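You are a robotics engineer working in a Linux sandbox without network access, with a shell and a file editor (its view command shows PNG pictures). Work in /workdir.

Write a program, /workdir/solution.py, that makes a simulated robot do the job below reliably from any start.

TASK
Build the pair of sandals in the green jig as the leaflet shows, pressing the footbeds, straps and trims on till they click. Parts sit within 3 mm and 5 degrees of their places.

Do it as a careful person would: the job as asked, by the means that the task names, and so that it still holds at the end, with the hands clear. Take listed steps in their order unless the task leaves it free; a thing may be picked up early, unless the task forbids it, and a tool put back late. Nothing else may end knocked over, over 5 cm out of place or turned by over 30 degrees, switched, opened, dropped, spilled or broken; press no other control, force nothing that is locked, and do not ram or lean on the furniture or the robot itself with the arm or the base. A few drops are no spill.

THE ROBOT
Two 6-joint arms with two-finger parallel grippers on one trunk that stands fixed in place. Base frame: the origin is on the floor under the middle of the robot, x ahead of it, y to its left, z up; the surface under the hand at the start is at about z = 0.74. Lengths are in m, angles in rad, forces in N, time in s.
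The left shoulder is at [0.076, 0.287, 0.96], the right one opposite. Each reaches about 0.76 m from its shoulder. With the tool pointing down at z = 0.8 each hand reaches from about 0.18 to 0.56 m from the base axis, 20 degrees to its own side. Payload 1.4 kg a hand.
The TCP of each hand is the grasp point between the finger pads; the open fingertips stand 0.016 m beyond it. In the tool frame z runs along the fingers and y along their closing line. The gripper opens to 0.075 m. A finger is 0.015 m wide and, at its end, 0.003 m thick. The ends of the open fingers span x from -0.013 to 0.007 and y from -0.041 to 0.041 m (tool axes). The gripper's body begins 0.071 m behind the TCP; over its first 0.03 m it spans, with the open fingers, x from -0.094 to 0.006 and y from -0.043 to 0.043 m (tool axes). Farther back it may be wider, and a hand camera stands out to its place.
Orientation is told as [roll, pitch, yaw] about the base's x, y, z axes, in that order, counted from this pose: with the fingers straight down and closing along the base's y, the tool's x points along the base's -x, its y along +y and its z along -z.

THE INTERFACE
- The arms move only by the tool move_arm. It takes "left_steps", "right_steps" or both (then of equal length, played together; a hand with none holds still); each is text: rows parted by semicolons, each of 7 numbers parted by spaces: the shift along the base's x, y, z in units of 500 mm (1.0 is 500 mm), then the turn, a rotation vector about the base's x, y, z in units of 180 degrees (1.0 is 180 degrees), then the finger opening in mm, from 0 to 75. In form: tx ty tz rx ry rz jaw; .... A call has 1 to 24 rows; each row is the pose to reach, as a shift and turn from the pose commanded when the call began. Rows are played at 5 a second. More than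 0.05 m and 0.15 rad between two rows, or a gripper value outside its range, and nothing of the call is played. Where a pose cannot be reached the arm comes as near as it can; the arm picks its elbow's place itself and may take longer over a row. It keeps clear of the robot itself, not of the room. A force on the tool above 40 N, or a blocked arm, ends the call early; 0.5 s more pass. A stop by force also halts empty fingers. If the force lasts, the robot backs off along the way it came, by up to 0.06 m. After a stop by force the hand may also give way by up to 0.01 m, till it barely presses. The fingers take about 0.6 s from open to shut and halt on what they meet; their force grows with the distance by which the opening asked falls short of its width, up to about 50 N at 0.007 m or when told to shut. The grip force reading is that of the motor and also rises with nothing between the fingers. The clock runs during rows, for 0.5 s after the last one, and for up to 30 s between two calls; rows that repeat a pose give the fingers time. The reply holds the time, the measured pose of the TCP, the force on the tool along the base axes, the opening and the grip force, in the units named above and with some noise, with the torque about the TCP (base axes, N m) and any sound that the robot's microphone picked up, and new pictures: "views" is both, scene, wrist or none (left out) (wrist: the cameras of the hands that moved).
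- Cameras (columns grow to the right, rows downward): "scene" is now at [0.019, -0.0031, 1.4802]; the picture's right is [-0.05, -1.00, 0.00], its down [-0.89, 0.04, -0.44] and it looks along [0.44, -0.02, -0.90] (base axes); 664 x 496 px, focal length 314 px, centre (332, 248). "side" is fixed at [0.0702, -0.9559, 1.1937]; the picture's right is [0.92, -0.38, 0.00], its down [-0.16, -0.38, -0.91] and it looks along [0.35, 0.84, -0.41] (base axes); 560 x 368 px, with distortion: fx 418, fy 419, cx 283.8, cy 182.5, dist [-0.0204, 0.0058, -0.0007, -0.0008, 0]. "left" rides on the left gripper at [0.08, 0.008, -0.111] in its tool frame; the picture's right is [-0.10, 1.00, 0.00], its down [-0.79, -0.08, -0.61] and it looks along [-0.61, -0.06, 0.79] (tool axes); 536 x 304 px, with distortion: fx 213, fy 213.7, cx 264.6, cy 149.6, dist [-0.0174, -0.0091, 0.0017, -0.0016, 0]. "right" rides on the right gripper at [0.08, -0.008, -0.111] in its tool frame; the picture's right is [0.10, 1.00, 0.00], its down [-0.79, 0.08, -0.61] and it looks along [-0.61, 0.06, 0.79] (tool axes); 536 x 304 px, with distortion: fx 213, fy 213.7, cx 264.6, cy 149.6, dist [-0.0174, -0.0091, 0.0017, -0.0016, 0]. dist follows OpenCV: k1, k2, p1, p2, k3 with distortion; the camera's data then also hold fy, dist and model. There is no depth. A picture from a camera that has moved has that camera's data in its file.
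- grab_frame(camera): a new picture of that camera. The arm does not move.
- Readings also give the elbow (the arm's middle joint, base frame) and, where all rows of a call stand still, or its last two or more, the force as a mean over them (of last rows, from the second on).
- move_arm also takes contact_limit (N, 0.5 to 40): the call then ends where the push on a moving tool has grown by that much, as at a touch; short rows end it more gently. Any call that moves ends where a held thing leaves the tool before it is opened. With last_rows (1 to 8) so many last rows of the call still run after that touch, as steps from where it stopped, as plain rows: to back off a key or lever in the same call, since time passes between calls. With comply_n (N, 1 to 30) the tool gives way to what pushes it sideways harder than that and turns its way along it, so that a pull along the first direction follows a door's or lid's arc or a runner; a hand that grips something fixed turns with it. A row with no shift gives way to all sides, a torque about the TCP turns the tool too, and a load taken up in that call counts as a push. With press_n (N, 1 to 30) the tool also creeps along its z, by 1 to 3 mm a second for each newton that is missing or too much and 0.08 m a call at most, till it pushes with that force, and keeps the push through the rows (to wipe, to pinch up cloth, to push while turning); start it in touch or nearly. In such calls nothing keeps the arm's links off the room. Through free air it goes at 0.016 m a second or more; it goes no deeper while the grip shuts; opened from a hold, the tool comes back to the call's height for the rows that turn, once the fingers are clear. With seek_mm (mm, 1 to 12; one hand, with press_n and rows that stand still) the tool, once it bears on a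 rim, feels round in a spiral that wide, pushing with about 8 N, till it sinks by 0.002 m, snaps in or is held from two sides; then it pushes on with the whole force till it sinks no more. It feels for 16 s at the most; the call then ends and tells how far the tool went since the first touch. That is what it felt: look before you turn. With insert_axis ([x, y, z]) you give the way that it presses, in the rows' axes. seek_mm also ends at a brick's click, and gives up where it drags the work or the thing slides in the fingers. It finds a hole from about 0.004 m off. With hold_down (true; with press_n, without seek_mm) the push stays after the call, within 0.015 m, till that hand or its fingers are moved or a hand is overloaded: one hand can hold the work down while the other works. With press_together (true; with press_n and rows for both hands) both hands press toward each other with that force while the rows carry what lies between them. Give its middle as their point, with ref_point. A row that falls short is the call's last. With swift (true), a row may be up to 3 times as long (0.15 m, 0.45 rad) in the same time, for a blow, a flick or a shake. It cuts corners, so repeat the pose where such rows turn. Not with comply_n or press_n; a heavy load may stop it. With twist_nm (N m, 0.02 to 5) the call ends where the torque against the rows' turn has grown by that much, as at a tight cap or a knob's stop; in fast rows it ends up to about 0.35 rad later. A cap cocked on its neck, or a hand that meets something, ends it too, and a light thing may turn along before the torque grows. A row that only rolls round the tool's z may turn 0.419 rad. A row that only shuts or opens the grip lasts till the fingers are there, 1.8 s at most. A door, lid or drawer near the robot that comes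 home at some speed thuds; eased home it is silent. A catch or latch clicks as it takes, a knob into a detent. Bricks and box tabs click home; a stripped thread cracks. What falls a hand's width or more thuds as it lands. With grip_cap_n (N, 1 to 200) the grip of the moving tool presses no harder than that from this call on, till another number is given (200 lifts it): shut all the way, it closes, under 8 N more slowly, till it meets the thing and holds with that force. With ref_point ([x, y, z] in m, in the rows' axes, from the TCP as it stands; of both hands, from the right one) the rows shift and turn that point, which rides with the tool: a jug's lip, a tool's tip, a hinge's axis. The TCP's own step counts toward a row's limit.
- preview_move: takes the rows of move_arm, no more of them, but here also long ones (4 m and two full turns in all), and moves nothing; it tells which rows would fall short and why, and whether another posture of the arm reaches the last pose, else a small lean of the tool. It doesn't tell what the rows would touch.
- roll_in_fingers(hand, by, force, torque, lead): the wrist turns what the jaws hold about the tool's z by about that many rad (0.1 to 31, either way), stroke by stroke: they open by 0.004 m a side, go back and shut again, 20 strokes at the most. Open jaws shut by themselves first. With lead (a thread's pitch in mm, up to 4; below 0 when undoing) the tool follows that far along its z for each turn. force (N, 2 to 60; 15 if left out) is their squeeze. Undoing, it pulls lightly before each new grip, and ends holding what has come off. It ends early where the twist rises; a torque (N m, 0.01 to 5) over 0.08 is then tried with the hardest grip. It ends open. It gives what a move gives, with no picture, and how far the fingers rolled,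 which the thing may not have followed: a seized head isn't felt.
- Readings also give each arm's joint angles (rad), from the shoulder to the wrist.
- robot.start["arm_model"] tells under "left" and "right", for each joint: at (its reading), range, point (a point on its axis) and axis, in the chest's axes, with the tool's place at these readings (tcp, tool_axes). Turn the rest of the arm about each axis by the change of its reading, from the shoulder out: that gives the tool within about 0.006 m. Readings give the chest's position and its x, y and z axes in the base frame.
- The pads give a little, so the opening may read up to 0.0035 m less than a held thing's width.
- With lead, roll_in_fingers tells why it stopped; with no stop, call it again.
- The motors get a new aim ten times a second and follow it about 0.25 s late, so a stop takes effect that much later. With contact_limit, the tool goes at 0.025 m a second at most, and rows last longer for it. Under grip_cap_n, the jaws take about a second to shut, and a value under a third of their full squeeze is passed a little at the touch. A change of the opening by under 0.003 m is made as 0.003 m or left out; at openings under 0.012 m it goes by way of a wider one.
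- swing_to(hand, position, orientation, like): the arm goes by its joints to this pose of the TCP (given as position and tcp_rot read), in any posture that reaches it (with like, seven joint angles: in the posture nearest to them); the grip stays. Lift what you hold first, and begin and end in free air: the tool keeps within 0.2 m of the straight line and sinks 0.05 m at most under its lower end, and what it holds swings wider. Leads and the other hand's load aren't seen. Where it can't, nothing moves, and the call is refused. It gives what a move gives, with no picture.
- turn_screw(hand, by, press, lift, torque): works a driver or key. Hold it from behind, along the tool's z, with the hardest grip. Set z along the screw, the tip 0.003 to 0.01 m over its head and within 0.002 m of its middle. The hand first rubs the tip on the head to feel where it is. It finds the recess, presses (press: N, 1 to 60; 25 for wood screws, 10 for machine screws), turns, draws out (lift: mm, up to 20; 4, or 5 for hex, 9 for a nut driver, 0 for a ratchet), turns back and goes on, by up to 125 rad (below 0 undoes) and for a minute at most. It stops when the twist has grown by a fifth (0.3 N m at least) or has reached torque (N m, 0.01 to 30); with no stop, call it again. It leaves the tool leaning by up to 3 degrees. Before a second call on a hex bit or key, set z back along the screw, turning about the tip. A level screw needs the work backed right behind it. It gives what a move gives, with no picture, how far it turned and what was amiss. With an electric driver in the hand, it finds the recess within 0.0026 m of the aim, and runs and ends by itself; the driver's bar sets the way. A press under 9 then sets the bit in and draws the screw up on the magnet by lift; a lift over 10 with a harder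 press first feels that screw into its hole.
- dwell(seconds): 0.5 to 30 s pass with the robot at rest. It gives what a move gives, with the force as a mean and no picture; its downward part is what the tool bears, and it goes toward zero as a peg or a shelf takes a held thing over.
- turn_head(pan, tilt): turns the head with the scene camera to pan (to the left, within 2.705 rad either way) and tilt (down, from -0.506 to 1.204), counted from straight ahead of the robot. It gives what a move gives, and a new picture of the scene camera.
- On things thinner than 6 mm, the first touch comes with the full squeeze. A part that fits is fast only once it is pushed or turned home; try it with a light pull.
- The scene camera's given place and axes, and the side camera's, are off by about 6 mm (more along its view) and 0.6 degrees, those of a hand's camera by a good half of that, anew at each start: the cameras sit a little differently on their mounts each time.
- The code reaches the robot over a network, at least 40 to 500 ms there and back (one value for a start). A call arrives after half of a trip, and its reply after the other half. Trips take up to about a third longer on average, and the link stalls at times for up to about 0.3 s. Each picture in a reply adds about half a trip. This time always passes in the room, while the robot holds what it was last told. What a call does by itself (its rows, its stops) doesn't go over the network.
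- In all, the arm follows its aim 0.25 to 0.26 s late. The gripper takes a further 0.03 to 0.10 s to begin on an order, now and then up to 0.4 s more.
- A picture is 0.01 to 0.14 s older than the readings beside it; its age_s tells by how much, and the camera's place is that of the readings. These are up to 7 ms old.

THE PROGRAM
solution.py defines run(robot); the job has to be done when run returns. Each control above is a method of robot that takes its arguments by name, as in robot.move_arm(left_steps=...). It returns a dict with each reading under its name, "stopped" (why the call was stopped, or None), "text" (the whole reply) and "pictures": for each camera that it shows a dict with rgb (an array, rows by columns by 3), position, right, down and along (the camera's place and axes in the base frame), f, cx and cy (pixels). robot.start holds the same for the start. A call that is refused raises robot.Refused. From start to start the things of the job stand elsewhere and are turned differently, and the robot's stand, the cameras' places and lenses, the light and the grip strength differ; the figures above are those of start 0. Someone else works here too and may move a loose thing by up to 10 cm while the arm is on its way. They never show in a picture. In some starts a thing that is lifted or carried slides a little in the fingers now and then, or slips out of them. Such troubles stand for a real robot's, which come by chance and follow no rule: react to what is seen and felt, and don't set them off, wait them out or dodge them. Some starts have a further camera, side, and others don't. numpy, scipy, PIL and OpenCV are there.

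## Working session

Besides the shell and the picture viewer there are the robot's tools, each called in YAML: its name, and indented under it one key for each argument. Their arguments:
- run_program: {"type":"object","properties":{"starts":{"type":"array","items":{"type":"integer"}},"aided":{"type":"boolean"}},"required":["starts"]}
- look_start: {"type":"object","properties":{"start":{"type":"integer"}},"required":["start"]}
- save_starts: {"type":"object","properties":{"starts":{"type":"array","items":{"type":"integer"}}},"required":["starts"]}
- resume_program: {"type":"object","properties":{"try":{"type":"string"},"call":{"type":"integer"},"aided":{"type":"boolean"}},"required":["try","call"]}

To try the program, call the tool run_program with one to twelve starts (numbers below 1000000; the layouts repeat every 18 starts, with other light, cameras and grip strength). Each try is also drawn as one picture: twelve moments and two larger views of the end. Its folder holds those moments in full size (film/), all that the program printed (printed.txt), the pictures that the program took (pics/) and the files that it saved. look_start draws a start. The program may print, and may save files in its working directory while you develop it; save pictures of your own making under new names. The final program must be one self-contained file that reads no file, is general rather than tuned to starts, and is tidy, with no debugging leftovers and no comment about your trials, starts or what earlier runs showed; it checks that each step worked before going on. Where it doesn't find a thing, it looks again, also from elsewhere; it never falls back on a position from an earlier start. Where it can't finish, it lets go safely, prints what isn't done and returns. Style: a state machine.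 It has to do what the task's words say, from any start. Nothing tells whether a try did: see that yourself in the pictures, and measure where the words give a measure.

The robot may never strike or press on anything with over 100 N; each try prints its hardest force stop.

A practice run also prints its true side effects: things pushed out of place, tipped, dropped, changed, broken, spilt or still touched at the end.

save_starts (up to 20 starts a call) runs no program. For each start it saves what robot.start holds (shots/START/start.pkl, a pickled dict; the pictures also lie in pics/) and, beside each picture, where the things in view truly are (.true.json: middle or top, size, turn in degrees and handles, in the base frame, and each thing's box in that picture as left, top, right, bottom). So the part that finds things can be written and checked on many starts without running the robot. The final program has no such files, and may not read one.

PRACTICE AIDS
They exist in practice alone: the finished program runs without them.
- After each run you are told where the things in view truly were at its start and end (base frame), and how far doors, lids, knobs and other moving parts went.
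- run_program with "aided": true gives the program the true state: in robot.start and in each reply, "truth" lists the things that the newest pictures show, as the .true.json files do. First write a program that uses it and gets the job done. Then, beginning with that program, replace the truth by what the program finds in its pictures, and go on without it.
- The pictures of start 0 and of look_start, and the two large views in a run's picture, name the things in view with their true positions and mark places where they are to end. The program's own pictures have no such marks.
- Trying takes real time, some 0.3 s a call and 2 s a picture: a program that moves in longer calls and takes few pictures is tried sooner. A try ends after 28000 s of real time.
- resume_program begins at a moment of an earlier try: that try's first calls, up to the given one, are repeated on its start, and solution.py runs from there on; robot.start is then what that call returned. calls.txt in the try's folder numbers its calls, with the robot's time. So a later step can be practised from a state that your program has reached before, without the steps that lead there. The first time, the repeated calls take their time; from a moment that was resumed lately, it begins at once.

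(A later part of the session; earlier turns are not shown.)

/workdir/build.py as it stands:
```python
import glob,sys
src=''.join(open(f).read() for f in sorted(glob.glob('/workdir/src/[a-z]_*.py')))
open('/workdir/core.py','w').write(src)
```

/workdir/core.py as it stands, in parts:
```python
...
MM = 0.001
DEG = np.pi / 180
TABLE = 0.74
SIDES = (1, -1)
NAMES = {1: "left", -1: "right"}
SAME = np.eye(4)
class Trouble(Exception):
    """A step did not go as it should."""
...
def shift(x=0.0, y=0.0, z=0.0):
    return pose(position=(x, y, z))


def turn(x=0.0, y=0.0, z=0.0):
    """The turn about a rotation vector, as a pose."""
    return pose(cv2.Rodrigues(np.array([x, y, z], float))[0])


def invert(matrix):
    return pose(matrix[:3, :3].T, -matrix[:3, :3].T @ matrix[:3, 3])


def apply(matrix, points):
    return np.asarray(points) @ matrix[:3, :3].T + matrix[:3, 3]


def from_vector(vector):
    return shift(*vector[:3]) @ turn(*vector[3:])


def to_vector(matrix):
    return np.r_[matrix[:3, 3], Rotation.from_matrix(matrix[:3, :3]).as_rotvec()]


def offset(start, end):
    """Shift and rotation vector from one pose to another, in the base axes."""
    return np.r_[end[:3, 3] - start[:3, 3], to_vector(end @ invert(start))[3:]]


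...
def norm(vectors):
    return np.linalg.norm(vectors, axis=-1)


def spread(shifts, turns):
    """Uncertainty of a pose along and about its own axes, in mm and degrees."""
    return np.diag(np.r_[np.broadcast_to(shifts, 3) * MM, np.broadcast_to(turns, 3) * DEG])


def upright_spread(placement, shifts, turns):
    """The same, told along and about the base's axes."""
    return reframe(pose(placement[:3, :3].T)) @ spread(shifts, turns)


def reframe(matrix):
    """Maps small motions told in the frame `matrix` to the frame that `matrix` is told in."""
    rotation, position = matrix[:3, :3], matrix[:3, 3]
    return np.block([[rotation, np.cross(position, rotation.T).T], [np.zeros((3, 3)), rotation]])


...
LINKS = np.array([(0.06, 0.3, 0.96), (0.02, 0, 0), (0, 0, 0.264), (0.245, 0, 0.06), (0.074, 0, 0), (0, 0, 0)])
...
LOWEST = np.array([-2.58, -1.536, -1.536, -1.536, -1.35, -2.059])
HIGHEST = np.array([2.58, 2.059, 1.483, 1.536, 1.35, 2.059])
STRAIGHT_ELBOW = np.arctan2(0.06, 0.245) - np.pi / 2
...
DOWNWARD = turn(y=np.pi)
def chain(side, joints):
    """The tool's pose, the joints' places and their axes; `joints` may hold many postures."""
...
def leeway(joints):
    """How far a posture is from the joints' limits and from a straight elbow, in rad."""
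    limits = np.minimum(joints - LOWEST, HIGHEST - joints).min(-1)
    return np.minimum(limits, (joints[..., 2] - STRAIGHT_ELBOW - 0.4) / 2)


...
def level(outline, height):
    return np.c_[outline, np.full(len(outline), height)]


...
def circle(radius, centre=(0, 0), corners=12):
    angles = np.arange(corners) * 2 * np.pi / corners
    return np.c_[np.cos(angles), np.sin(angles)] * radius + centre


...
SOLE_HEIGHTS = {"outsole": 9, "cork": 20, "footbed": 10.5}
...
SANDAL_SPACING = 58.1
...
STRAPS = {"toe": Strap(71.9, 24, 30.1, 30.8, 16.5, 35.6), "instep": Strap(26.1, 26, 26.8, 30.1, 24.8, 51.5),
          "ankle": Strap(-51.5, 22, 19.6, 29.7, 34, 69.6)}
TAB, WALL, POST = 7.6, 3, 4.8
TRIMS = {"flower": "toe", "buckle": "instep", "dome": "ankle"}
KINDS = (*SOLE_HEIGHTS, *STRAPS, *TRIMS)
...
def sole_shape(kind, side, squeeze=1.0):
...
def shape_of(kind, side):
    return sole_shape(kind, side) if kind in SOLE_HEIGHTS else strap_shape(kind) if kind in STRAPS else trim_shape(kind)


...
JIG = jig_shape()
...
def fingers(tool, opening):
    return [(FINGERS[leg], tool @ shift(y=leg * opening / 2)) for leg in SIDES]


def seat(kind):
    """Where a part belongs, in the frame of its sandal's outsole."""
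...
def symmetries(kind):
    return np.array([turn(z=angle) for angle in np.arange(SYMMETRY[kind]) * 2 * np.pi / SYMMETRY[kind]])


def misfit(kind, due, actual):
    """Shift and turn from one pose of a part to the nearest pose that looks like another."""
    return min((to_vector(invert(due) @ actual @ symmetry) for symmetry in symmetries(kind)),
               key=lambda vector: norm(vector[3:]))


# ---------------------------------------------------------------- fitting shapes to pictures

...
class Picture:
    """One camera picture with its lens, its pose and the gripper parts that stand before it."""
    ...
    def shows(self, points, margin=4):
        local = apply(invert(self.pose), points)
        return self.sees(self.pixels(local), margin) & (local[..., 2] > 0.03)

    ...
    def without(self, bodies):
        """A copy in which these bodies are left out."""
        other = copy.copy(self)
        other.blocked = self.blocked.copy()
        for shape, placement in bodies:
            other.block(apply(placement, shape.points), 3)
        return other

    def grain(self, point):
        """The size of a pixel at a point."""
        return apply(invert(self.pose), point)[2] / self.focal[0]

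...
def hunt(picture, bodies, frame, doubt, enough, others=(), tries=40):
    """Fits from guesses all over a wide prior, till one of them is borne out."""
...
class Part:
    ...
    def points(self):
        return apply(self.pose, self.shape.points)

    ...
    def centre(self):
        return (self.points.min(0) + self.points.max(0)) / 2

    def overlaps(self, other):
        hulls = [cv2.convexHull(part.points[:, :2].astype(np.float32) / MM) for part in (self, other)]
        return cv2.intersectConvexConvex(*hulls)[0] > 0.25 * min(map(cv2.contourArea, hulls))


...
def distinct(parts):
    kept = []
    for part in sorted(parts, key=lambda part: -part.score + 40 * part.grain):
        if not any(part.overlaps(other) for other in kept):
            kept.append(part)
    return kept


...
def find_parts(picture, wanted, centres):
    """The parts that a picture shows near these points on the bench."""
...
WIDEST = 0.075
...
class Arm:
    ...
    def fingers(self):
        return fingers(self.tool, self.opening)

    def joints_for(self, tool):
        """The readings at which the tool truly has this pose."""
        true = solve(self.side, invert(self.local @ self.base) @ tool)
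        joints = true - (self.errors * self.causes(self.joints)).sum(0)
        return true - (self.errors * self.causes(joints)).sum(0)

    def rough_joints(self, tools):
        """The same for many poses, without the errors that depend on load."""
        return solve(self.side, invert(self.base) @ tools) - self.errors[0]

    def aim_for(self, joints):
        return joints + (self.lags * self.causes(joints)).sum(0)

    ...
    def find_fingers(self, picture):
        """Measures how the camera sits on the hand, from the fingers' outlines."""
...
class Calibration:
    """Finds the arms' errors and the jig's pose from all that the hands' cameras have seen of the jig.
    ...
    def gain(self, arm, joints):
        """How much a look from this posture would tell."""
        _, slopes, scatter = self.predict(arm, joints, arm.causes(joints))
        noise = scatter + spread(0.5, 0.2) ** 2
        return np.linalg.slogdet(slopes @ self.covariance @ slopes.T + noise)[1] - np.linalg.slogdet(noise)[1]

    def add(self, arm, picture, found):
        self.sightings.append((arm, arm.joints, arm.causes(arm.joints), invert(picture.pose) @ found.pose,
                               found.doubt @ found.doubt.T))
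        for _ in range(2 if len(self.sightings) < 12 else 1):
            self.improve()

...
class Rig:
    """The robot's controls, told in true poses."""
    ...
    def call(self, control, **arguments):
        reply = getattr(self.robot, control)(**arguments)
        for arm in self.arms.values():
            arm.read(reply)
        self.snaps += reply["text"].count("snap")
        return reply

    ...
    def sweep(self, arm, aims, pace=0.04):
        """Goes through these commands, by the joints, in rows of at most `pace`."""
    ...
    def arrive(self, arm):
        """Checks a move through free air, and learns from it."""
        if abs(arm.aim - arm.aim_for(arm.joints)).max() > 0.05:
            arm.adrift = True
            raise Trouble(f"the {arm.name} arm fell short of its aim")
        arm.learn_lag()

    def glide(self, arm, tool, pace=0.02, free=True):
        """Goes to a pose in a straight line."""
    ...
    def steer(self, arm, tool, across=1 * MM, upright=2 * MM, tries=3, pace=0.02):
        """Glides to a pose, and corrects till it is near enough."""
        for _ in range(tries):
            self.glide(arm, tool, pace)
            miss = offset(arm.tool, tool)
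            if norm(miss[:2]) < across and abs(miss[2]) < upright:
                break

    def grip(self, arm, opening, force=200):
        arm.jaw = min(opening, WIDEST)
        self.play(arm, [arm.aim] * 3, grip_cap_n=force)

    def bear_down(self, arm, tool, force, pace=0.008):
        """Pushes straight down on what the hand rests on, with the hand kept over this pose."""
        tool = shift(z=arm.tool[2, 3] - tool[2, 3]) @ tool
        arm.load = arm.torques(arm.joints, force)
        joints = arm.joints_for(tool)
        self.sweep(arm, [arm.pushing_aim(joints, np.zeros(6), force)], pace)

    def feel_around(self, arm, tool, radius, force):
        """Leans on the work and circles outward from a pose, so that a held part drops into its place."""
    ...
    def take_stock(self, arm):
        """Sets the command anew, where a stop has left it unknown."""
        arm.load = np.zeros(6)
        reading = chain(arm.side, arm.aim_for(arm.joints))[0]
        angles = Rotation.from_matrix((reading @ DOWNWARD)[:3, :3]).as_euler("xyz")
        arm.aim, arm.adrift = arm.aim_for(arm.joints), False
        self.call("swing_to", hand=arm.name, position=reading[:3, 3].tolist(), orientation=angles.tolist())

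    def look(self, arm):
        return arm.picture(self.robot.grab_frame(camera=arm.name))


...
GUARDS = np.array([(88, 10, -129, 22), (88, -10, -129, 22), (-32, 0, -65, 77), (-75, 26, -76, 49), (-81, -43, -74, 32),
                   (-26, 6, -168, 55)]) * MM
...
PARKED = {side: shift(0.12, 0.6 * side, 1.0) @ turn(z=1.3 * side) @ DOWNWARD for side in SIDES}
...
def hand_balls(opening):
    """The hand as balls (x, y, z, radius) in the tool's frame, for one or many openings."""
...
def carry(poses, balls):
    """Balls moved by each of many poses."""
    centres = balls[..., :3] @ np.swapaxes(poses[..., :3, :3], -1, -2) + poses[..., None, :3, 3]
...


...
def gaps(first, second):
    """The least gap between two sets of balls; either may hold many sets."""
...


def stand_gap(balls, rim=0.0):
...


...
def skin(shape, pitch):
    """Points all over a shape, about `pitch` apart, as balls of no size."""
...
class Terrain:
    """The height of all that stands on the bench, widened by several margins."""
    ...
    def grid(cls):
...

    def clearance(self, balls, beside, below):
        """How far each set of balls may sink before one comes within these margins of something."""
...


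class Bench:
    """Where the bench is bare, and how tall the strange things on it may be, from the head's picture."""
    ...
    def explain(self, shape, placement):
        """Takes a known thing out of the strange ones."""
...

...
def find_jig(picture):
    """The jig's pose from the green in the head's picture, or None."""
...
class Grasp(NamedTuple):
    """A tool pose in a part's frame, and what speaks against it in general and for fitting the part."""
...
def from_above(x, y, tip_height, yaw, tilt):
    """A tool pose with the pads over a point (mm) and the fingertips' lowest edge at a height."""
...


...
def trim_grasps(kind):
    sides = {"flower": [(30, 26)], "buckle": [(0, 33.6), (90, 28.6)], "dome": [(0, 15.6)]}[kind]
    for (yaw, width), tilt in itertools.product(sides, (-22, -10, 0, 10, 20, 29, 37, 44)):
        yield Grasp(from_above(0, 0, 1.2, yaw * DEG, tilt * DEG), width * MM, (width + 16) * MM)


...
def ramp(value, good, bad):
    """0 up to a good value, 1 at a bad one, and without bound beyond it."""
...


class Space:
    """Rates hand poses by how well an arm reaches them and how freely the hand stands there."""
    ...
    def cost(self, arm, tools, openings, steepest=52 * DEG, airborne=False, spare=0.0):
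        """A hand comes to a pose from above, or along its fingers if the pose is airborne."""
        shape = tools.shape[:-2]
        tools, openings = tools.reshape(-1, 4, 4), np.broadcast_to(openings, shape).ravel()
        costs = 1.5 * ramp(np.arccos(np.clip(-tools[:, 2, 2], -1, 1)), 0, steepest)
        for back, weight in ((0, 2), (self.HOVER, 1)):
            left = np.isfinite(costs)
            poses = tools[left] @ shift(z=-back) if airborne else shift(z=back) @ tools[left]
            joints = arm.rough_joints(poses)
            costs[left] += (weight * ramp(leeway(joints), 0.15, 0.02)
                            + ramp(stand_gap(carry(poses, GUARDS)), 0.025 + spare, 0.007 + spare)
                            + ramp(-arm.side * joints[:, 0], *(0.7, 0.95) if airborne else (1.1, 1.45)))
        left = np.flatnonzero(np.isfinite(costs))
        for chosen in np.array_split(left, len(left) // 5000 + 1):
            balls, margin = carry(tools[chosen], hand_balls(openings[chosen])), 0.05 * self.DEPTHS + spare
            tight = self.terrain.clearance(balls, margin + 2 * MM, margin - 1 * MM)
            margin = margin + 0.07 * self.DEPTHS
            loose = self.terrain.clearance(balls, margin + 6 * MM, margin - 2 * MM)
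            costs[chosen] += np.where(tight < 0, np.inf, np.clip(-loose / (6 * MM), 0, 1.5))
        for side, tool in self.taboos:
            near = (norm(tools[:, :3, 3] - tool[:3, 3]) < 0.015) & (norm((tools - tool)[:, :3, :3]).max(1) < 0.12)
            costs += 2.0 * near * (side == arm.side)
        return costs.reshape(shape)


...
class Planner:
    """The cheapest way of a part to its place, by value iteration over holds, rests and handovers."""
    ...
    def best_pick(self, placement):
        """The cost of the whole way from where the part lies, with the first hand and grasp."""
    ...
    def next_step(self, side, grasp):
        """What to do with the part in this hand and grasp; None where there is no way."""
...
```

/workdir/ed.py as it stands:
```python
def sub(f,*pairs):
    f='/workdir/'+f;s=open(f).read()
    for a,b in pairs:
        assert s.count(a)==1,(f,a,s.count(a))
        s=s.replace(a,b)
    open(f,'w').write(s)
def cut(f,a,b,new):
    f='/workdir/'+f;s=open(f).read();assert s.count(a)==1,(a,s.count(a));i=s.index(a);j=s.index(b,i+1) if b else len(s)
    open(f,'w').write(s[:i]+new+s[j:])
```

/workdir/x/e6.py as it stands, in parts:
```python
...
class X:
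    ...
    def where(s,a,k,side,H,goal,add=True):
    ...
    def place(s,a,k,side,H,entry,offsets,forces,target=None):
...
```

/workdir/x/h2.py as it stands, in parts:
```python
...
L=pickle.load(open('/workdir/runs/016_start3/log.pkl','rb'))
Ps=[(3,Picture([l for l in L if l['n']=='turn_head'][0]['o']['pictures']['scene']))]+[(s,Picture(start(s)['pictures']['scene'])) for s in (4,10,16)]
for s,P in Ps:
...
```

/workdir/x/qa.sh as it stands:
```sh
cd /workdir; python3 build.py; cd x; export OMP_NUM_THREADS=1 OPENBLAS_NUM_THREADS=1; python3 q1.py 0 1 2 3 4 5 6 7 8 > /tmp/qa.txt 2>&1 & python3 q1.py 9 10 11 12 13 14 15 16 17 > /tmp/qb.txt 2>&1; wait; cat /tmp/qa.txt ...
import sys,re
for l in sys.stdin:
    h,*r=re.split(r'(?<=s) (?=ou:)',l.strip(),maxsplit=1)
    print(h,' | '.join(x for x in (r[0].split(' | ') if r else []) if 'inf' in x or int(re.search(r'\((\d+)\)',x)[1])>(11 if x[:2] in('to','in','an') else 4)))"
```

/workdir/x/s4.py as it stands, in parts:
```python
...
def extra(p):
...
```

```bash
cd /workdir
cat > src/j_world.py <<'EOF'


# ---------------------------------------------------------------- what is known of the bench

STOCK = {(kind, side): 1 for kind in SOLE_HEIGHTS for side in SIDES} | {(kind, 1): 2 for kind in (*STRAPS, *TRIMS)}


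@dataclass
class Hold:
    """A part in a hand: its look there, and its pose in the tool's frame."""
    arm: Arm
    part: Part
    grasp: Grasp
    shape: Shape
    relative: np.ndarray

    @property
    def pose(self):
        return self.arm.tool @ self.relative

    @property
    def body(self):
        return self.shape, self.pose


class Workplace:
    """The jig, the parts that lie loose, and those that are built in."""

    def __init__(self, arms, picture, jig):
        self.calibration = Calibration(list(arms.values()), jig)
        self.loose, self.built = [], {side: [] for side in SIDES}
        self.outsoles = {side: shift(y=side * SANDAL_SPACING * MM) for side in SIDES}
        self.map_bench(picture)

    def map_bench(self, picture):
        self.bench = Bench(picture)
        self.bench.explain(JIG, self.jig)

    @property
    def jig(self):
        return self.calibration.jig

    def place_of(self, kind, side):
        return self.jig @ self.outsoles[side] @ seat(kind)

    def sandal(self, side, kinds=None):
        """The parts of a sandal, in the frame of its outsole."""
        return [(shape_of(kind, side), seat(kind)) for kind in kinds or self.built[side]]

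    def work(self, frame=SAME, kinds=None, sides=SIDES):
        """The jig with what is built on it."""
        return [(JIG, frame)] + [(shape, frame @ self.outsoles[side] @ placement)
                                 for side in sides for shape, placement in self.sandal(side, kinds)]

    def terrain(self, without=None):
        loose = [(part.shape, part.pose) for part in self.loose if part is not without]
        return Terrain(self.bench.ground, self.work(self.jig) + loose)

    def due(self, kind, side):
        """How many such parts are still to be built in."""
        return sum(kind not in self.built[one] for one in ([side] if kind in SOLE_HEIGHTS else SIDES))

    def missing(self):
        return [identity for identity in STOCK
                if sum(part.identity == identity for part in self.loose) < self.due(*identity)]

    def observe(self, picture, centres):
        """Brings the list of loose parts up to date around these points."""
        wanted = [identity for identity in STOCK if self.due(*identity)]
        found = [part for part in find_parts(picture, wanted, centres)
                 if (abs(apply(invert(self.jig), part.centre)[:2]) > (0.135, 0.125)).any()]
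        known = [part for part in self.loose
                 if picture.shows(part.points).mean() < 0.9 or picture.grain(part.centre) > 1.3 * part.grain
                 or abs(part.centre[:2] - centres).max(1).min() > 0.08]
        known = [part for part in known if not any(part.identity == new.identity and part.overlaps(new)
                                                   and new.grain < 1.3 * part.grain for new in found)]
        merged = distinct(found + known)
        self.loose = [part for identity in wanted
                      for part in [part for part in merged if part.identity == identity][:self.due(*identity)]]
        for part in self.loose:
            self.bench.explain(part.shape, part.pose)
        return [part for part in found if part in self.loose]

    def locate(self, arm, picture, others=()):
        """Sets a hand's pose right by how its camera sees the jig; returns whether it did."""
        calibration, arm.local = self.calibration, SAME
        picture.pose = arm.tool @ arm.mount
        before = arm.fingers + [(shape, arm.tool @ relative) for shape, relative in others]
        if sum(sighting[0] is arm for sighting in calibration.sightings) < 2:
            found = hunt(picture, self.work(), self.jig, calibration.doubt(arm) * 1.5, 0.7, before)
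        else:
            found = fit([picture], self.work(), self.jig, calibration.doubt(arm) * 3, before, count=700)
        if found.support < 0.5 or found.length < 100:
            return False
        seen = invert(arm.tool) @ found.pose
        calibration.add(arm, picture, found)
        arm.local = self.jig @ invert(seen) @ invert(arm.tool)
        picture.pose = arm.tool @ arm.mount
        return True

    def find_sandal(self, picture, side, others):
        """Follows the little play that a sandal has between the jig's pins."""
        found = fit([picture], self.sandal(side), self.jig @ self.outsoles[side], spread((1.2, 0.6, 0.01), (0.01, 0.01, 0.4)),
                    self.work(self.jig, sides=[-side]) + others, count=500)
        if found.support > 0.5:
            self.outsoles[side] = invert(self.jig) @ found.pose


class Pilot:
    """Takes the hands through free space."""

    def __init__(self, rig):
        self.rig, self.terrain, self.hold = rig, Terrain(np.full(Terrain.SIZE, TABLE, np.float32), []), None
        self.random = np.random.default_rng(0)
        self.parked = set()

    def shortfall(self, arm, postures):
        """By how much each posture lacks a wide berth."""
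        balls, readings = arm.balls(postures), chain(arm.side, postures)[0]
        lacks = [0.015 - stand_gap(carry(readings, GUARDS))]
        other = self.rig.arms[-arm.side]
        near = other.balls(other.joints)
        if self.hold:
            load = carry(self.hold.relative, skin(self.hold.shape, 20 * MM))
            if self.hold.arm is arm:
                load = carry(arm.base @ chain(arm.side, postures + arm.errors[0])[0], load)
                balls = np.concatenate([balls, load], -2)
                lacks.append(0.015 - stand_gap(load, 0.07))
            else:
                near = np.vstack([near, carry(other.tool, load)])
        if other.side in self.parked:
            near = near[:10]
        return np.maximum(np.max([*lacks, 0.025 - gaps(balls, near), -self.terrain.clearance(balls, 0.014, 0.025)], 0), 0)

    def best_path(self, arm, paths):
        paths = np.array(paths)
        paths[:, 1:-1] = np.clip(paths[:, 1:-1], np.maximum(LOWEST + 0.05, (-9, -9, STRAIGHT_ELBOW + 0.45, -9, -9, -9)),
                                 HIGHEST - 0.05)
        costs = []
        for path in paths:
            lengths = norm(np.diff(path, axis=0) * (1, 1, 1, 0.5, 0.5, 0.3))
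            postures = np.vstack([np.linspace(a, b, int(length / 0.04) + 2) for a, b, length in zip(path, path[1:], lengths)])
            lack = self.shortfall(arm, postures)
            costs.append((lengths.sum() + 100 * lack.max() + 10 * lack.sum(), lack.max() - max(lack[0], lack[-1])))
        best = np.argmin(np.array(costs)[:, 0])
        return paths[best], costs[best][1]

    def travel(self, arm, tool):
        arm.local = SAME
        ends, goal = np.array([arm.tool, tool]), arm.joints_for(tool)
        paths = []
        for rise in (0, 0.03, 0.07, 0.12, 0.18):
            raised = ends.copy()
            raised[:, 2, 3] = np.maximum(ends[:, 2, 3], ends[:, 2, 3].min() + rise)
            first, last = map(arm.joints_for, raised)
            paths.append(np.array([arm.joints, first, (first + last) / 2, last, goal]))
        path, lack = self.best_path(arm, paths)
        for width in (0.4, 0.25, 0.15):
            if lack > 2 * MM:
                detours = self.random.normal(size=(40, 5, 6)) * width * np.array([0, 0.25, 1, 0.25, 0])[:, None]
                path, lack = self.best_path(arm, [path, *paths, *(path + detours)])
        self.parked.discard(arm.side)
        self.rig.sweep(arm, [arm.aim_for(posture) for posture in path[1:]])
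        self.rig.arrive(arm)

    def park(self, arm):
        if arm.side not in self.parked:
            self.travel(arm, PARKED[arm.side])
            self.parked.add(arm.side)

    def outlooks(self, arm, points, spare, count=1500):
        """Free poses of a hand over the bench, and which of the points its camera has close in view from each."""
        low, high = (-1.2, 0.18, 0.86, -1.8, -0.45, -0.35), (1.2, 0.5, 1.05, 1.8, 0.8, 0.35)
        tools = np.array([shift(*LINKS[0, :2] * (1, arm.side)) @ turn(z=azimuth) @ shift(radius, 0, height) @ turn(z=yaw)
                          @ turn(roll, -tilt) @ DOWNWARD
                          for azimuth, radius, height, yaw, tilt, roll in self.random.uniform(low, high, (count, 6))])
        tools = tools[Space(self.terrain).cost(arm, tools, WIDEST, spare=spare) < 2.5]
        view, shown = copy.copy(arm.view), []
        for tool in tools:
            view.pose = tool @ arm.mount
            shown.append(view.shows(points, 12) & (norm(points - view.pose[:3, 3]) < 0.36))
        return tools, np.array(shown).reshape(len(tools), len(points))
EOF
cat > src/k_states.py <<'EOF'


# ---------------------------------------------------------------- the job

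HOVER = shift(z=Space.HOVER)
ENTRIES = {"outsole": 5, "cork": 26, "footbed": 6} | dict.fromkeys(STRAPS, TAB) | dict.fromkeys(TRIMS, POST)
SNAPPING = KINDS[2:]
PUSHES = (8, 14, 20, 26, 32, 37)
RUBBER_GRIP = 10


class Assembly:
    """The state machine. Each state is a method that acts, checks, and returns the next state."""

    PATIENCE = 8

    def __init__(self, robot):
        self.rig = Rig(robot)
        self.pilot, self.arms = Pilot(self.rig), self.rig.arms
        self.place = self.arm = self.part = self.grasp = self.step = self.side = None
        self.unseen, self.taboos, self.setbacks, self.looks, self.misses, self.snaps = None, [], 0, 0, 0, 0

    def run(self):
        state = self.survey
        while state:
            try:
                state = state()
            except (Trouble, self.rig.robot.Refused) as trouble:
                print(f"Setback: {trouble}")
                self.setbacks += 1
                state = None if state == self.finish else self.finish if self.setbacks > self.PATIENCE else self.recover
        self.report()

    @property
    def hold(self):
        return self.pilot.hold

    @property
    def goal(self):
        return self.place.place_of(self.part.kind, self.side)

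    def planner(self, part, side, held=None):
        space = Space(self.place.terrain(part), self.taboos)
        return Planner(self.arms, space, self.place.bench, part, self.place.place_of(part.kind, side), held)

    def travel(self, arm, tool):
        """Moves one hand far; the other one makes room unless it holds the part."""
        self.pilot.terrain = self.place.terrain()
        if not (self.hold and self.hold.arm is not arm):
            self.pilot.park(self.arms[-arm.side])
        self.pilot.travel(arm, tool)

    # -- getting to know the bench

    def survey(self):
        for arm in self.arms.values():
            arm.find_fingers(self.rig.look(arm))
            self.pilot.park(arm)
        for pan, tilt in ((0.0, 1.0), (0.1, 0.9), (-0.1, 1.1)):
            picture = Picture(self.rig.call("turn_head", pan=pan, tilt=tilt)["pictures"]["scene"])
            jig = find_jig(picture)
            if jig is not None:
                self.place = Workplace(self.arms, picture, jig)
                self.place.observe(picture, self.tiles(picture))
                return self.calibrate
        raise Trouble("the jig is not to be seen")

    def calibrate(self):
        """Each hand looks at the jig from the postures that tell the most about its arm's errors."""
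        calibration = self.place.calibration
        for arm in self.arms.values():
            for view in range(10):
                done = sum(sighting[0] is arm for sighting in calibration.sightings)
                if done == 6:
                    break
                self.pilot.terrain = self.place.terrain()
                marks = apply(self.place.jig, level(circle(0.11, corners=16), 0))
                tools, shown = self.pilot.outlooks(arm, marks, 0.02 if done else 0.045)
                best = np.argsort(-shown.sum(1))[:40 if done else 1]
                self.travel(arm, max(tools[best], key=lambda tool: calibration.gain(arm, arm.rough_joints(tool))))
                self.place.locate(arm, self.rig.look(arm))
            else:
                raise Trouble(f"the {arm.name} camera does not find the jig")
        self.place.loose = []
        self.place.map_bench(self.overview())
        self.widen_search()
        return self.search

    def overview(self):
        """Parks the arms, and looks over the whole bench with the head."""
        for arm in self.arms.values():
            self.pilot.park(arm)
        picture = Picture(self.rig.robot.grab_frame(camera="scene")["pictures"]["scene"])
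        doubt = reframe(invert(self.place.jig) @ picture.pose) @ spread((5, 5, 8), 0.5)
        found = hunt(picture, self.place.work(), self.place.jig, doubt, 0.6, tries=10)
        if found.support > 0.4:
            picture.pose = self.place.jig @ invert(found.pose) @ picture.pose
        self.place.observe(picture, self.tiles(picture))
        return picture

    def tiles(self, picture):
        """Points that divide what a picture shows of the bench into patches."""
        centres = np.array(list(itertools.product(np.arange(0.22, 0.75, 0.16), np.arange(-4, 5) * 0.16)))
        nearby = level(centres, TABLE)[:, None] + level(circle(0.07, corners=6), 0)
        return centres[picture.shows(nearby).any(1) & (picture.grain(level(centres, TABLE).T.T) < 4 * MM)]

    def widen_search(self, lost=None):
        """Weighs each spot of the bench by how likely an unseen part lies there."""
        self.spots = Terrain.grid()[64:300:8, 100:620:8].reshape(-1, 3)
        x, y = apply(invert(self.place.jig), self.spots)[:, :2].T
        self.unseen = np.where((abs(y) < 0.62) & (x > -0.27) & (x < 0.2), np.where(x < -0.03, 1, 0.2), 0)
        self.unseen[(abs(x) < 0.13) & (abs(y) < 0.12)] = 0
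        self.unseen *= np.where(abs(y) < 0.45, 1, 0.3)
        if lost is not None:
            self.unseen = self.unseen * 0.1 + np.exp(-(norm(self.spots - lost) / 0.1) ** 2)
        self.looks = 0

    def search(self):
        """Looks with the hands' cameras where nothing has been seen closely, till all parts are known."""
        if not self.place.missing() or self.looks >= 12:
            return self.choose
        self.looks += 1
        self.pilot.terrain = self.place.terrain()
        options = []
        for arm in self.arms.values():
            tools, shown = self.pilot.outlooks(arm, self.spots, 0.03)
            gains = shown @ self.unseen * (1 if arm.side in self.pilot.parked else 1.5)
            options.append((gains.max(), arm, tools[gains.argmax()], shown[gains.argmax()]))
        _, arm, tool, shown = max(options, key=lambda option: option[0])
        arm.jaw = WIDEST
        self.travel(arm, tool)
        picture = self.rig.look(arm).without(arm.fingers)
        centres = self.tiles(picture)
        self.place.observe(picture, centres[norm(level(centres, TABLE) - picture.pose[:3, 3]) < 0.45])
        self.unseen[shown] *= 0.1
        return self.search

    # -- fetching a part

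    def choose(self):
        """Takes the next step of the leaflet, with the part and the sandal that are easiest."""
        kinds = [kind for kind in KINDS if any(kind not in built for built in self.place.built.values())]
        if not kinds:
            return self.finish
        options = []
        for part in self.place.loose:
            if part.kind == kinds[0] or {part.kind, kinds[0]} <= set(TRIMS):
                sides = [part.side] if part.kind in SOLE_HEIGHTS else SIDES
                twins = [other for other in self.place.loose if other.identity == part.identity and other is not part]
                sides = [side for side in sides if part.kind not in self.place.built[side]]
                if twins and len(sides) == 2:
                    sides = [1 if part.centre[1] > twins[0].centre[1] else -1]
                options += [(part, side) for side in sides]
        options.sort(key=lambda option: (KINDS.index(option[0].kind), option[0] is not self.part,
                                         option[1] != getattr(self.arm, "side", 1)))
        for part, side in options:
            cost, hand, grasp = self.planner(part, side).best_pick(part.pose)
            if np.isfinite(cost):
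                self.part, self.side, self.arm, self.grasp = part, side, self.arms[hand], grasp
                return self.approach
        self.overview()
        self.widen_search()
        raise Trouble(f"no {kinds[0]} is found within reach")

    def approach(self):
        """Hovers over the part, and makes sure that it lies there as thought."""
        arm, expected = self.arm, self.part
        arm.jaw = self.grasp.opening
        self.travel(arm, HOVER @ expected.pose @ self.grasp.tool)
        picture = self.rig.look(arm)
        found = [part for part in self.place.observe(picture.without(arm.fingers), expected.centre[None, :2])
                 if part.identity == expected.identity and part.overlaps(expected)]
        if not found:
            self.lose(expected.centre)
            raise Trouble(f"the {expected.kind} is not where it was seen")
        self.part = found[0]
        change = misfit(expected.kind, expected.pose, self.part.pose)
        if norm(change[:3]) > 0.008 or norm(change[3:]) > 6 * DEG:
            return self.choose
        self.part.pose = expected.pose @ from_vector(change)
        return self.take

    def lose(self, where):
        self.place.loose = [part for part in self.place.loose if part is not self.part]
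        self.pilot.hold = None
        self.widen_search(where)

    def take(self):
        arm, part, grasp = self.arm, self.part, self.grasp
        self.rig.steer(arm, shift(z=0.018) @ part.pose @ grasp.tool, across=2 * MM, upright=4 * MM)
        doubt = upright_spread(part.pose, (2, 2, 1), (0.5, 0.5, 2))
        found = fit([self.rig.look(arm)], [(part.shape, SAME)], part.pose, doubt, arm.fingers)
        lying = found.pose if found.support > 0.4 else part.pose
        self.lower(arm, lying @ grasp.tool)
        self.close(arm, grasp, lying)
        self.rig.glide(arm, HOVER @ arm.tool, 0.015)
        return self.inspect

    def lower(self, arm, tool):
        self.rig.glide(arm, tool, 0.006, free=False)
        for _ in range(2):
            miss = offset(arm.tool, tool)
            if norm(miss[:2]) > 1.8 * MM or miss[2] < -1 * MM:
                self.rig.sweep(arm, [arm.aim + arm.joints_for(tool) - arm.joints])

    def close(self, arm, grasp, placement):
        """Shuts the fingers on the part, which they draw to their middle."""
        part, relative = self.part, invert(arm.tool) @ placement
        relative = shift(y=-(relative @ grasp.tool)[1, 3]) @ relative
        self.taboos.append((arm.side, placement @ grasp.tool))
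        self.rig.grip(arm, 0, RUBBER_GRIP)
        shape = part.shape
        if part.kind == "outsole":
            shape = sole_shape(part.kind, part.side, max(arm.opening / grasp.width, 0.3))
            relative = relative @ shift(y=grasp.tool[1, 3] * (1 - arm.opening / grasp.width))
        else:
            self.rig.grip(arm, 0)
        self.place.loose = [other for other in self.place.loose if other is not part]
        self.pilot.hold = Hold(arm, part, grasp, shape, relative)

    def still_held(self):
        arm, width = self.hold.arm, self.hold.grasp.width
        least = 0.4 * width if self.part.kind == "outsole" else max(width - 8 * MM, 0.6 * MM)
        return least < arm.opening < width + 6 * MM

    def find_in_hand(self, picture, doubt, others=()):
        hold = self.hold
        found = fit([picture], [(hold.shape, SAME)], hold.pose, doubt, hold.arm.fingers + list(others))
        if found.support > 0.3:
            hold.relative = invert(hold.arm.tool) @ found.pose
        return found.support > 0.3

    def inspect(self):
        """Finds how the part sits in the fingers, and plans the way on from there."""
        hold = self.hold
        doubt = reframe(invert(hold.relative)) @ spread((2, 0.7, 2), (1.5, 4, 2))
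        if not self.still_held() or not self.find_in_hand(self.rig.look(hold.arm), doubt):
            self.drop()
            raise Trouble(f"the {self.part.kind} is not held as it should be")
        hold.grasp = hold.grasp._replace(tool=invert(hold.relative))
        self.step = self.planner(self.part, self.side, hold.grasp).next_step(hold.arm.side, hold.grasp)
        if self.step is None:
            self.drop()
            raise Trouble(f"there is no way to go on with the {self.part.kind}")
        self.misses, self.snaps = 0, self.rig.snaps
        return {"fit": self.align, "rest": self.rest, "pass": self.hand_over}[self.step.action]

    def drop(self):
        """Lowers whatever is between the fingers as far as it goes, and lets go."""
        arm, hold = self.hold.arm, self.hold
        self.pilot.hold = None
        self.widen_search(hold.pose[:3, 3])
        if arm.opening > 0.6 * MM:
            balls = np.vstack([carry(arm.tool, hand_balls(arm.opening)), carry(hold.pose, skin(hold.shape, 14 * MM))])
            self.rig.glide(arm, shift(z=-self.place.terrain().clearance(balls, 0, 2 * MM)) @ arm.tool, 0.01, free=False)
        self.let_go(arm, hold.grasp.opening)

    def let_go(self, arm, opening):
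        arm.load = np.zeros(6)
        self.rig.grip(arm, opening)
        self.pilot.hold = None
        self.rig.glide(arm, HOVER @ arm.tool, 0.01)

    # -- changing the grasp

    def rest(self):
        hold, spot = self.hold, self.step.pose
        self.travel(hold.arm, HOVER @ spot @ invert(hold.relative))
        self.find_in_hand(self.rig.look(hold.arm), spread(1, 1.5))
        self.rig.glide(hold.arm, shift(z=0.01) @ spot @ invert(hold.relative))
        self.rig.glide(hold.arm, shift(z=-3 * MM) @ spot @ invert(hold.relative), 0.005, free=False)
        self.let_go(hold.arm, hold.grasp.opening)
        self.part = Part(self.part.kind, self.part.side, spot, self.part.score, 2 * MM)
        self.place.loose.append(self.part)
        return self.choose

    def hand_over(self):
        hold, grasp = self.hold, self.step.grasp
        giver, taker = hold.arm, self.arms[-hold.arm.side]
        self.travel(giver, self.step.pose @ invert(hold.relative))
        self.find_in_hand(self.rig.look(giver), spread(1, 1.5))
        taker.jaw = grasp.opening
        self.travel(taker, hold.pose @ grasp.tool @ shift(z=-Space.HOVER))
        offered = [(hold.shape, SAME), *fingers(invert(hold.relative), giver.opening)]
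        seen = hunt(self.rig.look(taker), offered, hold.pose, spread(4, 2), 0.6, taker.fingers, 10)
        if seen.support < 0.3:
            raise Trouble(f"the {taker.name} hand does not see the {self.part.kind} in the other one")
        self.rig.steer(taker, seen.pose @ grasp.tool @ shift(z=-0.025), 2 * MM, 3 * MM)
        seen = fit([self.rig.look(taker)], offered, seen.pose, spread(1.5, 1), taker.fingers)
        self.rig.steer(taker, seen.pose @ grasp.tool, 1.5 * MM, 1.5 * MM, pace=0.008)
        self.close(taker, grasp, seen.pose)
        self.arm = taker
        if not self.still_held():
            self.pilot.hold = hold
            self.rig.grip(taker, grasp.opening)
            self.rig.glide(taker, taker.tool @ shift(z=-Space.HOVER), 0.01)
            raise Trouble(f"the {taker.name} hand has missed the {self.part.kind}")
        self.rig.grip(giver, hold.grasp.opening)
        self.rig.glide(giver, giver.tool @ shift(z=-Space.HOVER), 0.012)
        self.pilot.park(giver)
        return self.inspect

    # -- building it in

    def over(self, height):
        """The tool's pose that holds the part this many mm over its place."""
        goal = self.goal @ turn(z=misfit(self.part.kind, SAME, invert(self.goal) @ self.step.pose)[5]) if 0 else self.goal
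        goal = min(goal @ symmetries(self.part.kind), key=lambda pose_: abs(pose_ - self.step.pose)[:3, :3].sum())
        return shift(z=height * MM) @ goal @ invert(self.hold.relative)

    def measure(self):
        """Finds hand, sandal and held part in one picture; returns how the part stands to its place."""
        hold = self.hold
        picture = self.rig.look(hold.arm)
        self.place.locate(hold.arm, picture, [(hold.shape, hold.relative)])
        if self.place.built[self.side]:
            self.place.find_sandal(picture, self.side, [hold.body, *hold.arm.fingers])
        self.find_in_hand(picture, spread(0.8, 1.2), self.place.work(self.place.jig))
        return misfit(self.part.kind, self.goal, hold.pose)

    def align(self):
        arm, entry = self.hold.arm, ENTRIES[self.part.kind]
        if not self.misses:
            self.travel(arm, self.over(entry + 35))
        self.rig.steer(arm, self.over(entry + 13), 3 * MM, 4 * MM)
        self.measure()
        self.rig.steer(arm, self.over(entry + 5), 1.5 * MM, 2.5 * MM)
        self.measure()
        self.rig.steer(arm, self.over(entry + 3), 0.8 * MM, 2.5 * MM)
        return self.insert

    def insert(self):
        arm, kind = self.hold.arm, self.part.kind
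        if kind == "outsole":
            self.rig.glide(arm, self.over(-4), 0.003, free=False)
            return self.release
        self.rig.feel_around(arm, self.over(ENTRIES[kind]), (4 if kind in TRIMS else 5) * MM, 2.5)
        if self.rig.snaps == self.snaps and self.measure()[2] > (ENTRIES[kind] - 2.2) * MM:
            self.misses += 1
            if self.misses > 3:
                raise Trouble(f"the {kind} does not go into its place")
            self.rig.glide(arm, self.over(ENTRIES[kind] + 13), 0.005, free=False)
            return self.align
        if kind in SNAPPING:
            return self.press
        self.rig.glide(arm, self.over(-4), 0.004, free=False)
        return self.release

    def push_home(self, arm):
        """Pushes harder step by step till the part snaps in."""
        anchor = arm.tool
        for force in PUSHES:
            if self.rig.snaps == self.snaps:
                self.rig.bear_down(arm, anchor, force)
        self.rig.bear_down(arm, anchor, 0.5, 0.02)

    def press(self):
        self.push_home(self.hold.arm)
        return self.release

    def release(self):
        hold = self.hold
        self.part.pose = hold.pose
        self.let_go(hold.arm, min(hold.grasp.opening, hold.grasp.width + 0.014))
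        return self.verify

    def verify(self):
        """Looks whether the part sits in its place; one that has not snapped in is pushed again."""
        arm, part = self.arm, self.part
        picture = self.rig.look(arm)
        self.place.locate(arm, picture, [(part.shape, invert(arm.tool) @ self.goal)])
        found = hunt(picture, [(part.shape, SAME)], self.goal, spread(2, 2), 0.6, arm.fingers + self.place.work(self.place.jig), 8)
        miss = misfit(part.kind, self.goal, found.pose)
        snapped = self.rig.snaps > self.snaps
        if not snapped and (found.support < 0.3 or norm(miss[:3]) > 3 * MM or norm(miss[3:5]) > 4 * DEG):
            part.pose = found.pose
            self.place.loose.append(part)
            raise Trouble(f"the {part.kind} does not sit in its place")
        if part.kind in SNAPPING and not snapped:
            raise Trouble(f"the {part.kind} has not snapped in")
        if part.kind == "outsole":
            self.place.outsoles[self.side] = self.place.outsoles[self.side] @ from_vector(miss * (1, 1, 0, 0, 0, 1))
        self.place.built[self.side].append(part.kind)
        self.setbacks, self.taboos = 0, []
        return self.search

    # -- trouble, and the end

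    def recover(self):
        for arm in self.arms.values():
            if arm.adrift:
                self.rig.take_stock(arm)
                self.rig.glide(arm, shift(z=0.03) @ arm.tool, 0.01, free=False)
        if self.place is None:
            return self.survey
        if self.unseen is None:
            return self.calibrate
        return self.inspect if self.hold else self.search

    def finish(self):
        if self.hold:
            self.drop()
        if self.place:
            self.pilot.terrain = self.place.terrain()
        for arm in self.arms.values():
            self.pilot.park(arm)

    def report(self):
        left = [f"{NAMES[side]} {kind}" for kind in KINDS for side in SIDES
                if not self.place or kind not in self.place.built[side]]
        print("Not built in: " + ", ".join(left) if left else "Both sandals are built.")


def run(robot):
    Assembly(robot).run()
EOF
python3 - <<'EOF'
from ed import *
sub('src/k_states.py',('''        goal = self.goal @ turn(z=misfit(self.part.kind, SAME, invert(self.goal) @ self.step.pose)[5]) if 0 else self.goal
        goal = min(goal @ symmetries''','''        goal = min(self.goal @ symmetries'''),('level(centres, TABLE).T.T','level(centres, TABLE)'))
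sub('src/e_vision.py',('return apply(invert(self.pose), point)[2] / self.focal[0]','return apply(invert(self.pose), point)[..., 2] / self.focal[0]'))
sub('src/i_plan.py',('''            costs[left] += (weight * ramp(leeway(joints), 0.15, 0.02)
                            + ramp(stand_gap(carry(poses, GUARDS)), 0.025 + spare, 0.007 + spare)
                            + ramp(-arm.side * joints[:, 0], *(0.7, 0.95) if airborne else (1.1, 1.45)))
''','''            extra = weight * ramp(leeway(joints), 0.15, 0.02)
            extra += ramp(-arm.side * joints[:, 0], *(0.7, 0.95) if airborne else (1.1, 1.45))
            readings = chain(arm.side, joints[np.isfinite(extra)])[0]
            extra[np.isfinite(extra)] += 2 * ramp(stand_gap(carry(readings, GUARDS)), 0.022 + spare, 0.002 + spare)
            costs[left] += extra
'''),('''(-22, -10, 0, 10, 20, 29, 37, 44)):
        yield Grasp(from_above(0, 0, 1.2''','''(-30, -22, -10, 0, 10, 20, 29, 37, 44)):
        yield Grasp(from_above(0, 0, 1.2'''))
EOF
cat > x/tap.py <<'EOF'

# ---- development wrapper: logs every call, traces states, can replay a log
import pickle,time,os,traceback
np.set_printoptions(precision=1,suppress=True,linewidth=200)
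class Tap:
    def __init__(s,robot,folder=None,upto=None):
        s.r=robot;s.Refused=getattr(robot,'Refused',ZeroDivisionError);s.folder=folder
        s.old=pickle.load(open(folder+'/log.pkl','rb'))[:None if upto is None else upto+1] if folder else []
        s.log=[];s.start=s.keep('start',{},s.load(0) if folder else robot.start);s.clock=0
    def load(s,k):
        o=dict(s.old[k]['o'])
        o['pictures']={c:dict(p,rgb=cv2.imdecode(p['rgb'],1)) for c,p in o.get('pictures',{}).items()}
        return o
    def keep(s,n,a,o):
        q=dict(o);q['pictures']={c:dict(p,rgb=cv2.imencode('.png',np.asarray(p['rgb']))[1]) for c,p in (o.get('pictures') or {}).items()}
        s.log.append(dict(n=n,a=a,o=q));s.clock=o.get('clock',getattr(s,'clock',0));return o
    def __getattr__(s,n):
        def f(**a):
            k=len(s.log)
            if k<len(s.old):
                if s.old[k]['n']!=n: raise SystemExit('replay diverges at %d: %s, was %s'%(k,n,s.old[k]['n']))
                return s.keep(n,a,s.load(k))
            if s.r is None: raise SystemExit('log ends')
            return s.keep(n,a,getattr(s.r,n)(**a))
        return f
    def save(s): pickle.dump(s.log,open('log.pkl','wb'))
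STATES='survey calibrate search choose approach take inspect rest hand_over align insert press release verify recover finish push nudge'.split()
def trace(job,tap,out):
    def say(*a): print('%4d %4.0fs'%(len(tap.log)-1,tap.clock),*a,file=out,flush=True)
    job.say=say
    def wrap(name,f):
        def g():
            t=time.process_time()
            try: return f()
            except Trouble as e: say('!!',name,e);raise
            finally:
                x=''
                if name in('survey','calibrate','search') and job.place: x='missing '+' '.join(k for k,s in job.place.missing())
                if name=='choose' and job.part: x='%s side %d arm %d at %s tilt %.0f'%(job.part.kind,job.side,job.arm.side,job.part.centre*1000,np.degrees(np.arccos(np.clip(-(job.part.pose@job.grasp.tool)[2,2],-1,1))))
                if name=='inspect' and job.hold and job.step: x='%s w=%.1f'%(job.step.action,job.hold.arm.opening*1000)
                if name in('insert','press'): x='snaps %d'%(job.rig.snaps-job.snaps)
                say(name,x,'cpu %.0f'%(time.process_time()-t))
        return g
    for name in STATES:
        if hasattr(job,name): setattr(job,name,wrap(name,getattr(job,name)))
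    def spy(obj,name,fmt):
        f=getattr(obj,name)
        def g(*a,**k):
            r=f(*a,**k);say('   ',name,fmt(r,*a));return r
        setattr(obj,name,g)
    spy(job,'measure',lambda r:r*1000)
    spy(job.rig,'bear_down',lambda r,arm,T,F,*a:'%s %s f %s'%(F,offset(T,arm.tool)*1000,arm.force))
    spy(job,'lower',lambda r,arm,T:offset(T,arm.tool)*1000)
    global fit
    plain=fit
    def seen(pictures,bodies,frame,doubt,*a,**k):
        r=plain(pictures,bodies,frame,doubt,*a,**k);import sys;who=sys._getframe(1).f_code.co_name
        if who=='hunt': who='' if sys._getframe(1).f_lineno<hunt.__code__.co_firstlineno+10 else sys._getframe(2).f_code.co_name
        if who not in('','examine'):
            say('    fit',who,'%.2f %d'%(r.support,r.length),to_vector(invert(frame)@r.pose)*1000)
            if HOOK: HOOK(len(tap.log)-1,who,pictures[0],bodies,r,a[0] if a else ())
        return r
    fit=seen
HOOK=None;REPLAY=(None,None);STOP=None
def run(robot):
    tap=Tap(robot,*REPLAY);job=Assembly(tap);trace(job,tap,open('trace.txt','w'))
    if STOP:
        choose=job.choose;job.choose=lambda:job.finish if STOP(job) else choose()
    try: job.run()
    finally: tap.save()
EOF
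cat > mk.sh <<'EOF'
#!/bin/bash
# mk.sh ['extra python'] : development build of solution.py
cd /workdir; python3 build.py; (cat core.py x/tap.py; echo "$1") > solution.py; python3 -m pyflakes core.py 2>/dev/null; python3 -c "import solution"
EOF
chmod +x mk.sh; ./mk.sh "STOP=lambda job:sum(map(len,job.place.built.values()))>=2"
```

```text
(no output)
```

```bash
cd /workdir && ./mk.sh
```

```text
(no output)
```

run_program:
  starts: [3]
  aided: true

```text
start 3: the program ran to its end; ended at 1513 s after 362 calls; force stops 0; side effects: none; picture: runs/022_start3/film.png
truly, at the start (base frame, m): left outsole middle [0.447, 0.193, 0.757], turned -79.0 degrees; left cork platform middle [0.468, -0.3, 0.75], turned -90.0 degrees; right outsole middle [0.457, -0.181, 0.757], turned -88.0 degrees; right cork platform middle [0.52, 0.337, 0.75], turned -86.0 degrees; left footbed middle [0.567, 0.485, 0.745], turned -76.0 degrees; toe strap middle [0.269, 0.359, 0.752], turned -57.0 degrees; leather flower middle [0.353, 0.355, 0.745], turned 125.0 degrees; instep strap middle [0.295, 0.244, 0.769], turned -90.0 degrees; dress buckle middle [0.251, 0.257, 0.744], turned 88.0 degrees; ankle strap middle [0.262, 0.515, 0.751], turned -52.0 degrees; dome stud middle [0.278, 0.043, 0.746], turned -61.0 degrees; right footbed middle [0.567, -0.418, 0.745], turned -97.0 degrees; toe strap middle [0.269, -0.173, 0.752], turned -64.0 degrees; leather flower middle [0.313, -0.363, 0.745], turned 131.0 degrees; instep strap middle [0.375, -0.522, 0.753], turned 178.0 degrees; dress buckle middle [0.267, 0.148, 0.744], turned -23.0 degrees
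truly, at the end (base frame, m): left outsole middle [0.449, 0.078, 0.765], turned -90.0 degrees; left cork platform middle [0.468, -0.3, 0.75], turned -90.0 degrees; right outsole middle [0.45, -0.038, 0.765], turned -89.0 degrees; right cork platform middle [0.52, 0.337, 0.75], turned -86.0 degrees; left footbed middle [0.567, 0.485, 0.745], turned -76.0 degrees; toe strap middle [0.269, 0.359, 0.752], turned -57.0 degrees; leather flower middle [0.353, 0.355, 0.745], turned 125.0 degrees; instep strap middle [0.295, 0.244, 0.769], turned -90.0 degrees; dress buckle middle [0.251, 0.257, 0.744], turned 88.0 degrees; ankle strap middle [0.262, 0.515, 0.751], turned -52.0 degrees; dome stud middle [0.278, 0.043, 0.746], turned -61.0 degrees; right footbed middle [0.567, -0.418, 0.745], turned -97.0 degrees; toe strap middle [0.269, -0.173, 0.752], turned -64.0 degrees; leather flower middle [0.313, -0.363, 0.745], turned 131.0 degrees; instep strap middle [0.375, -0.522, 0.753], turned 178.0 degrees; dress buckle middle [0.267, 0.148, 0.744], turned -23.0 degrees
Setback: the cork is not where it was seen
Setback: the cork is not where it was seen
Setback: the cork is not where it was seen
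Setback: the cork is not where it was seen
Setback: the cork is not where it was seen
Setback: the cork is not where it was seen
Setback: the cork is not where it was seen
Setback: the cork is not where it was seen
Setback: the cork is not where it was seen
Not built in: left cork, right cork, left footbed, right footbed, left toe, right toe, left instep, right instep, left ankle, right ankle, left flower, right flower, left buckle, right buckle, left dome, right dome
```

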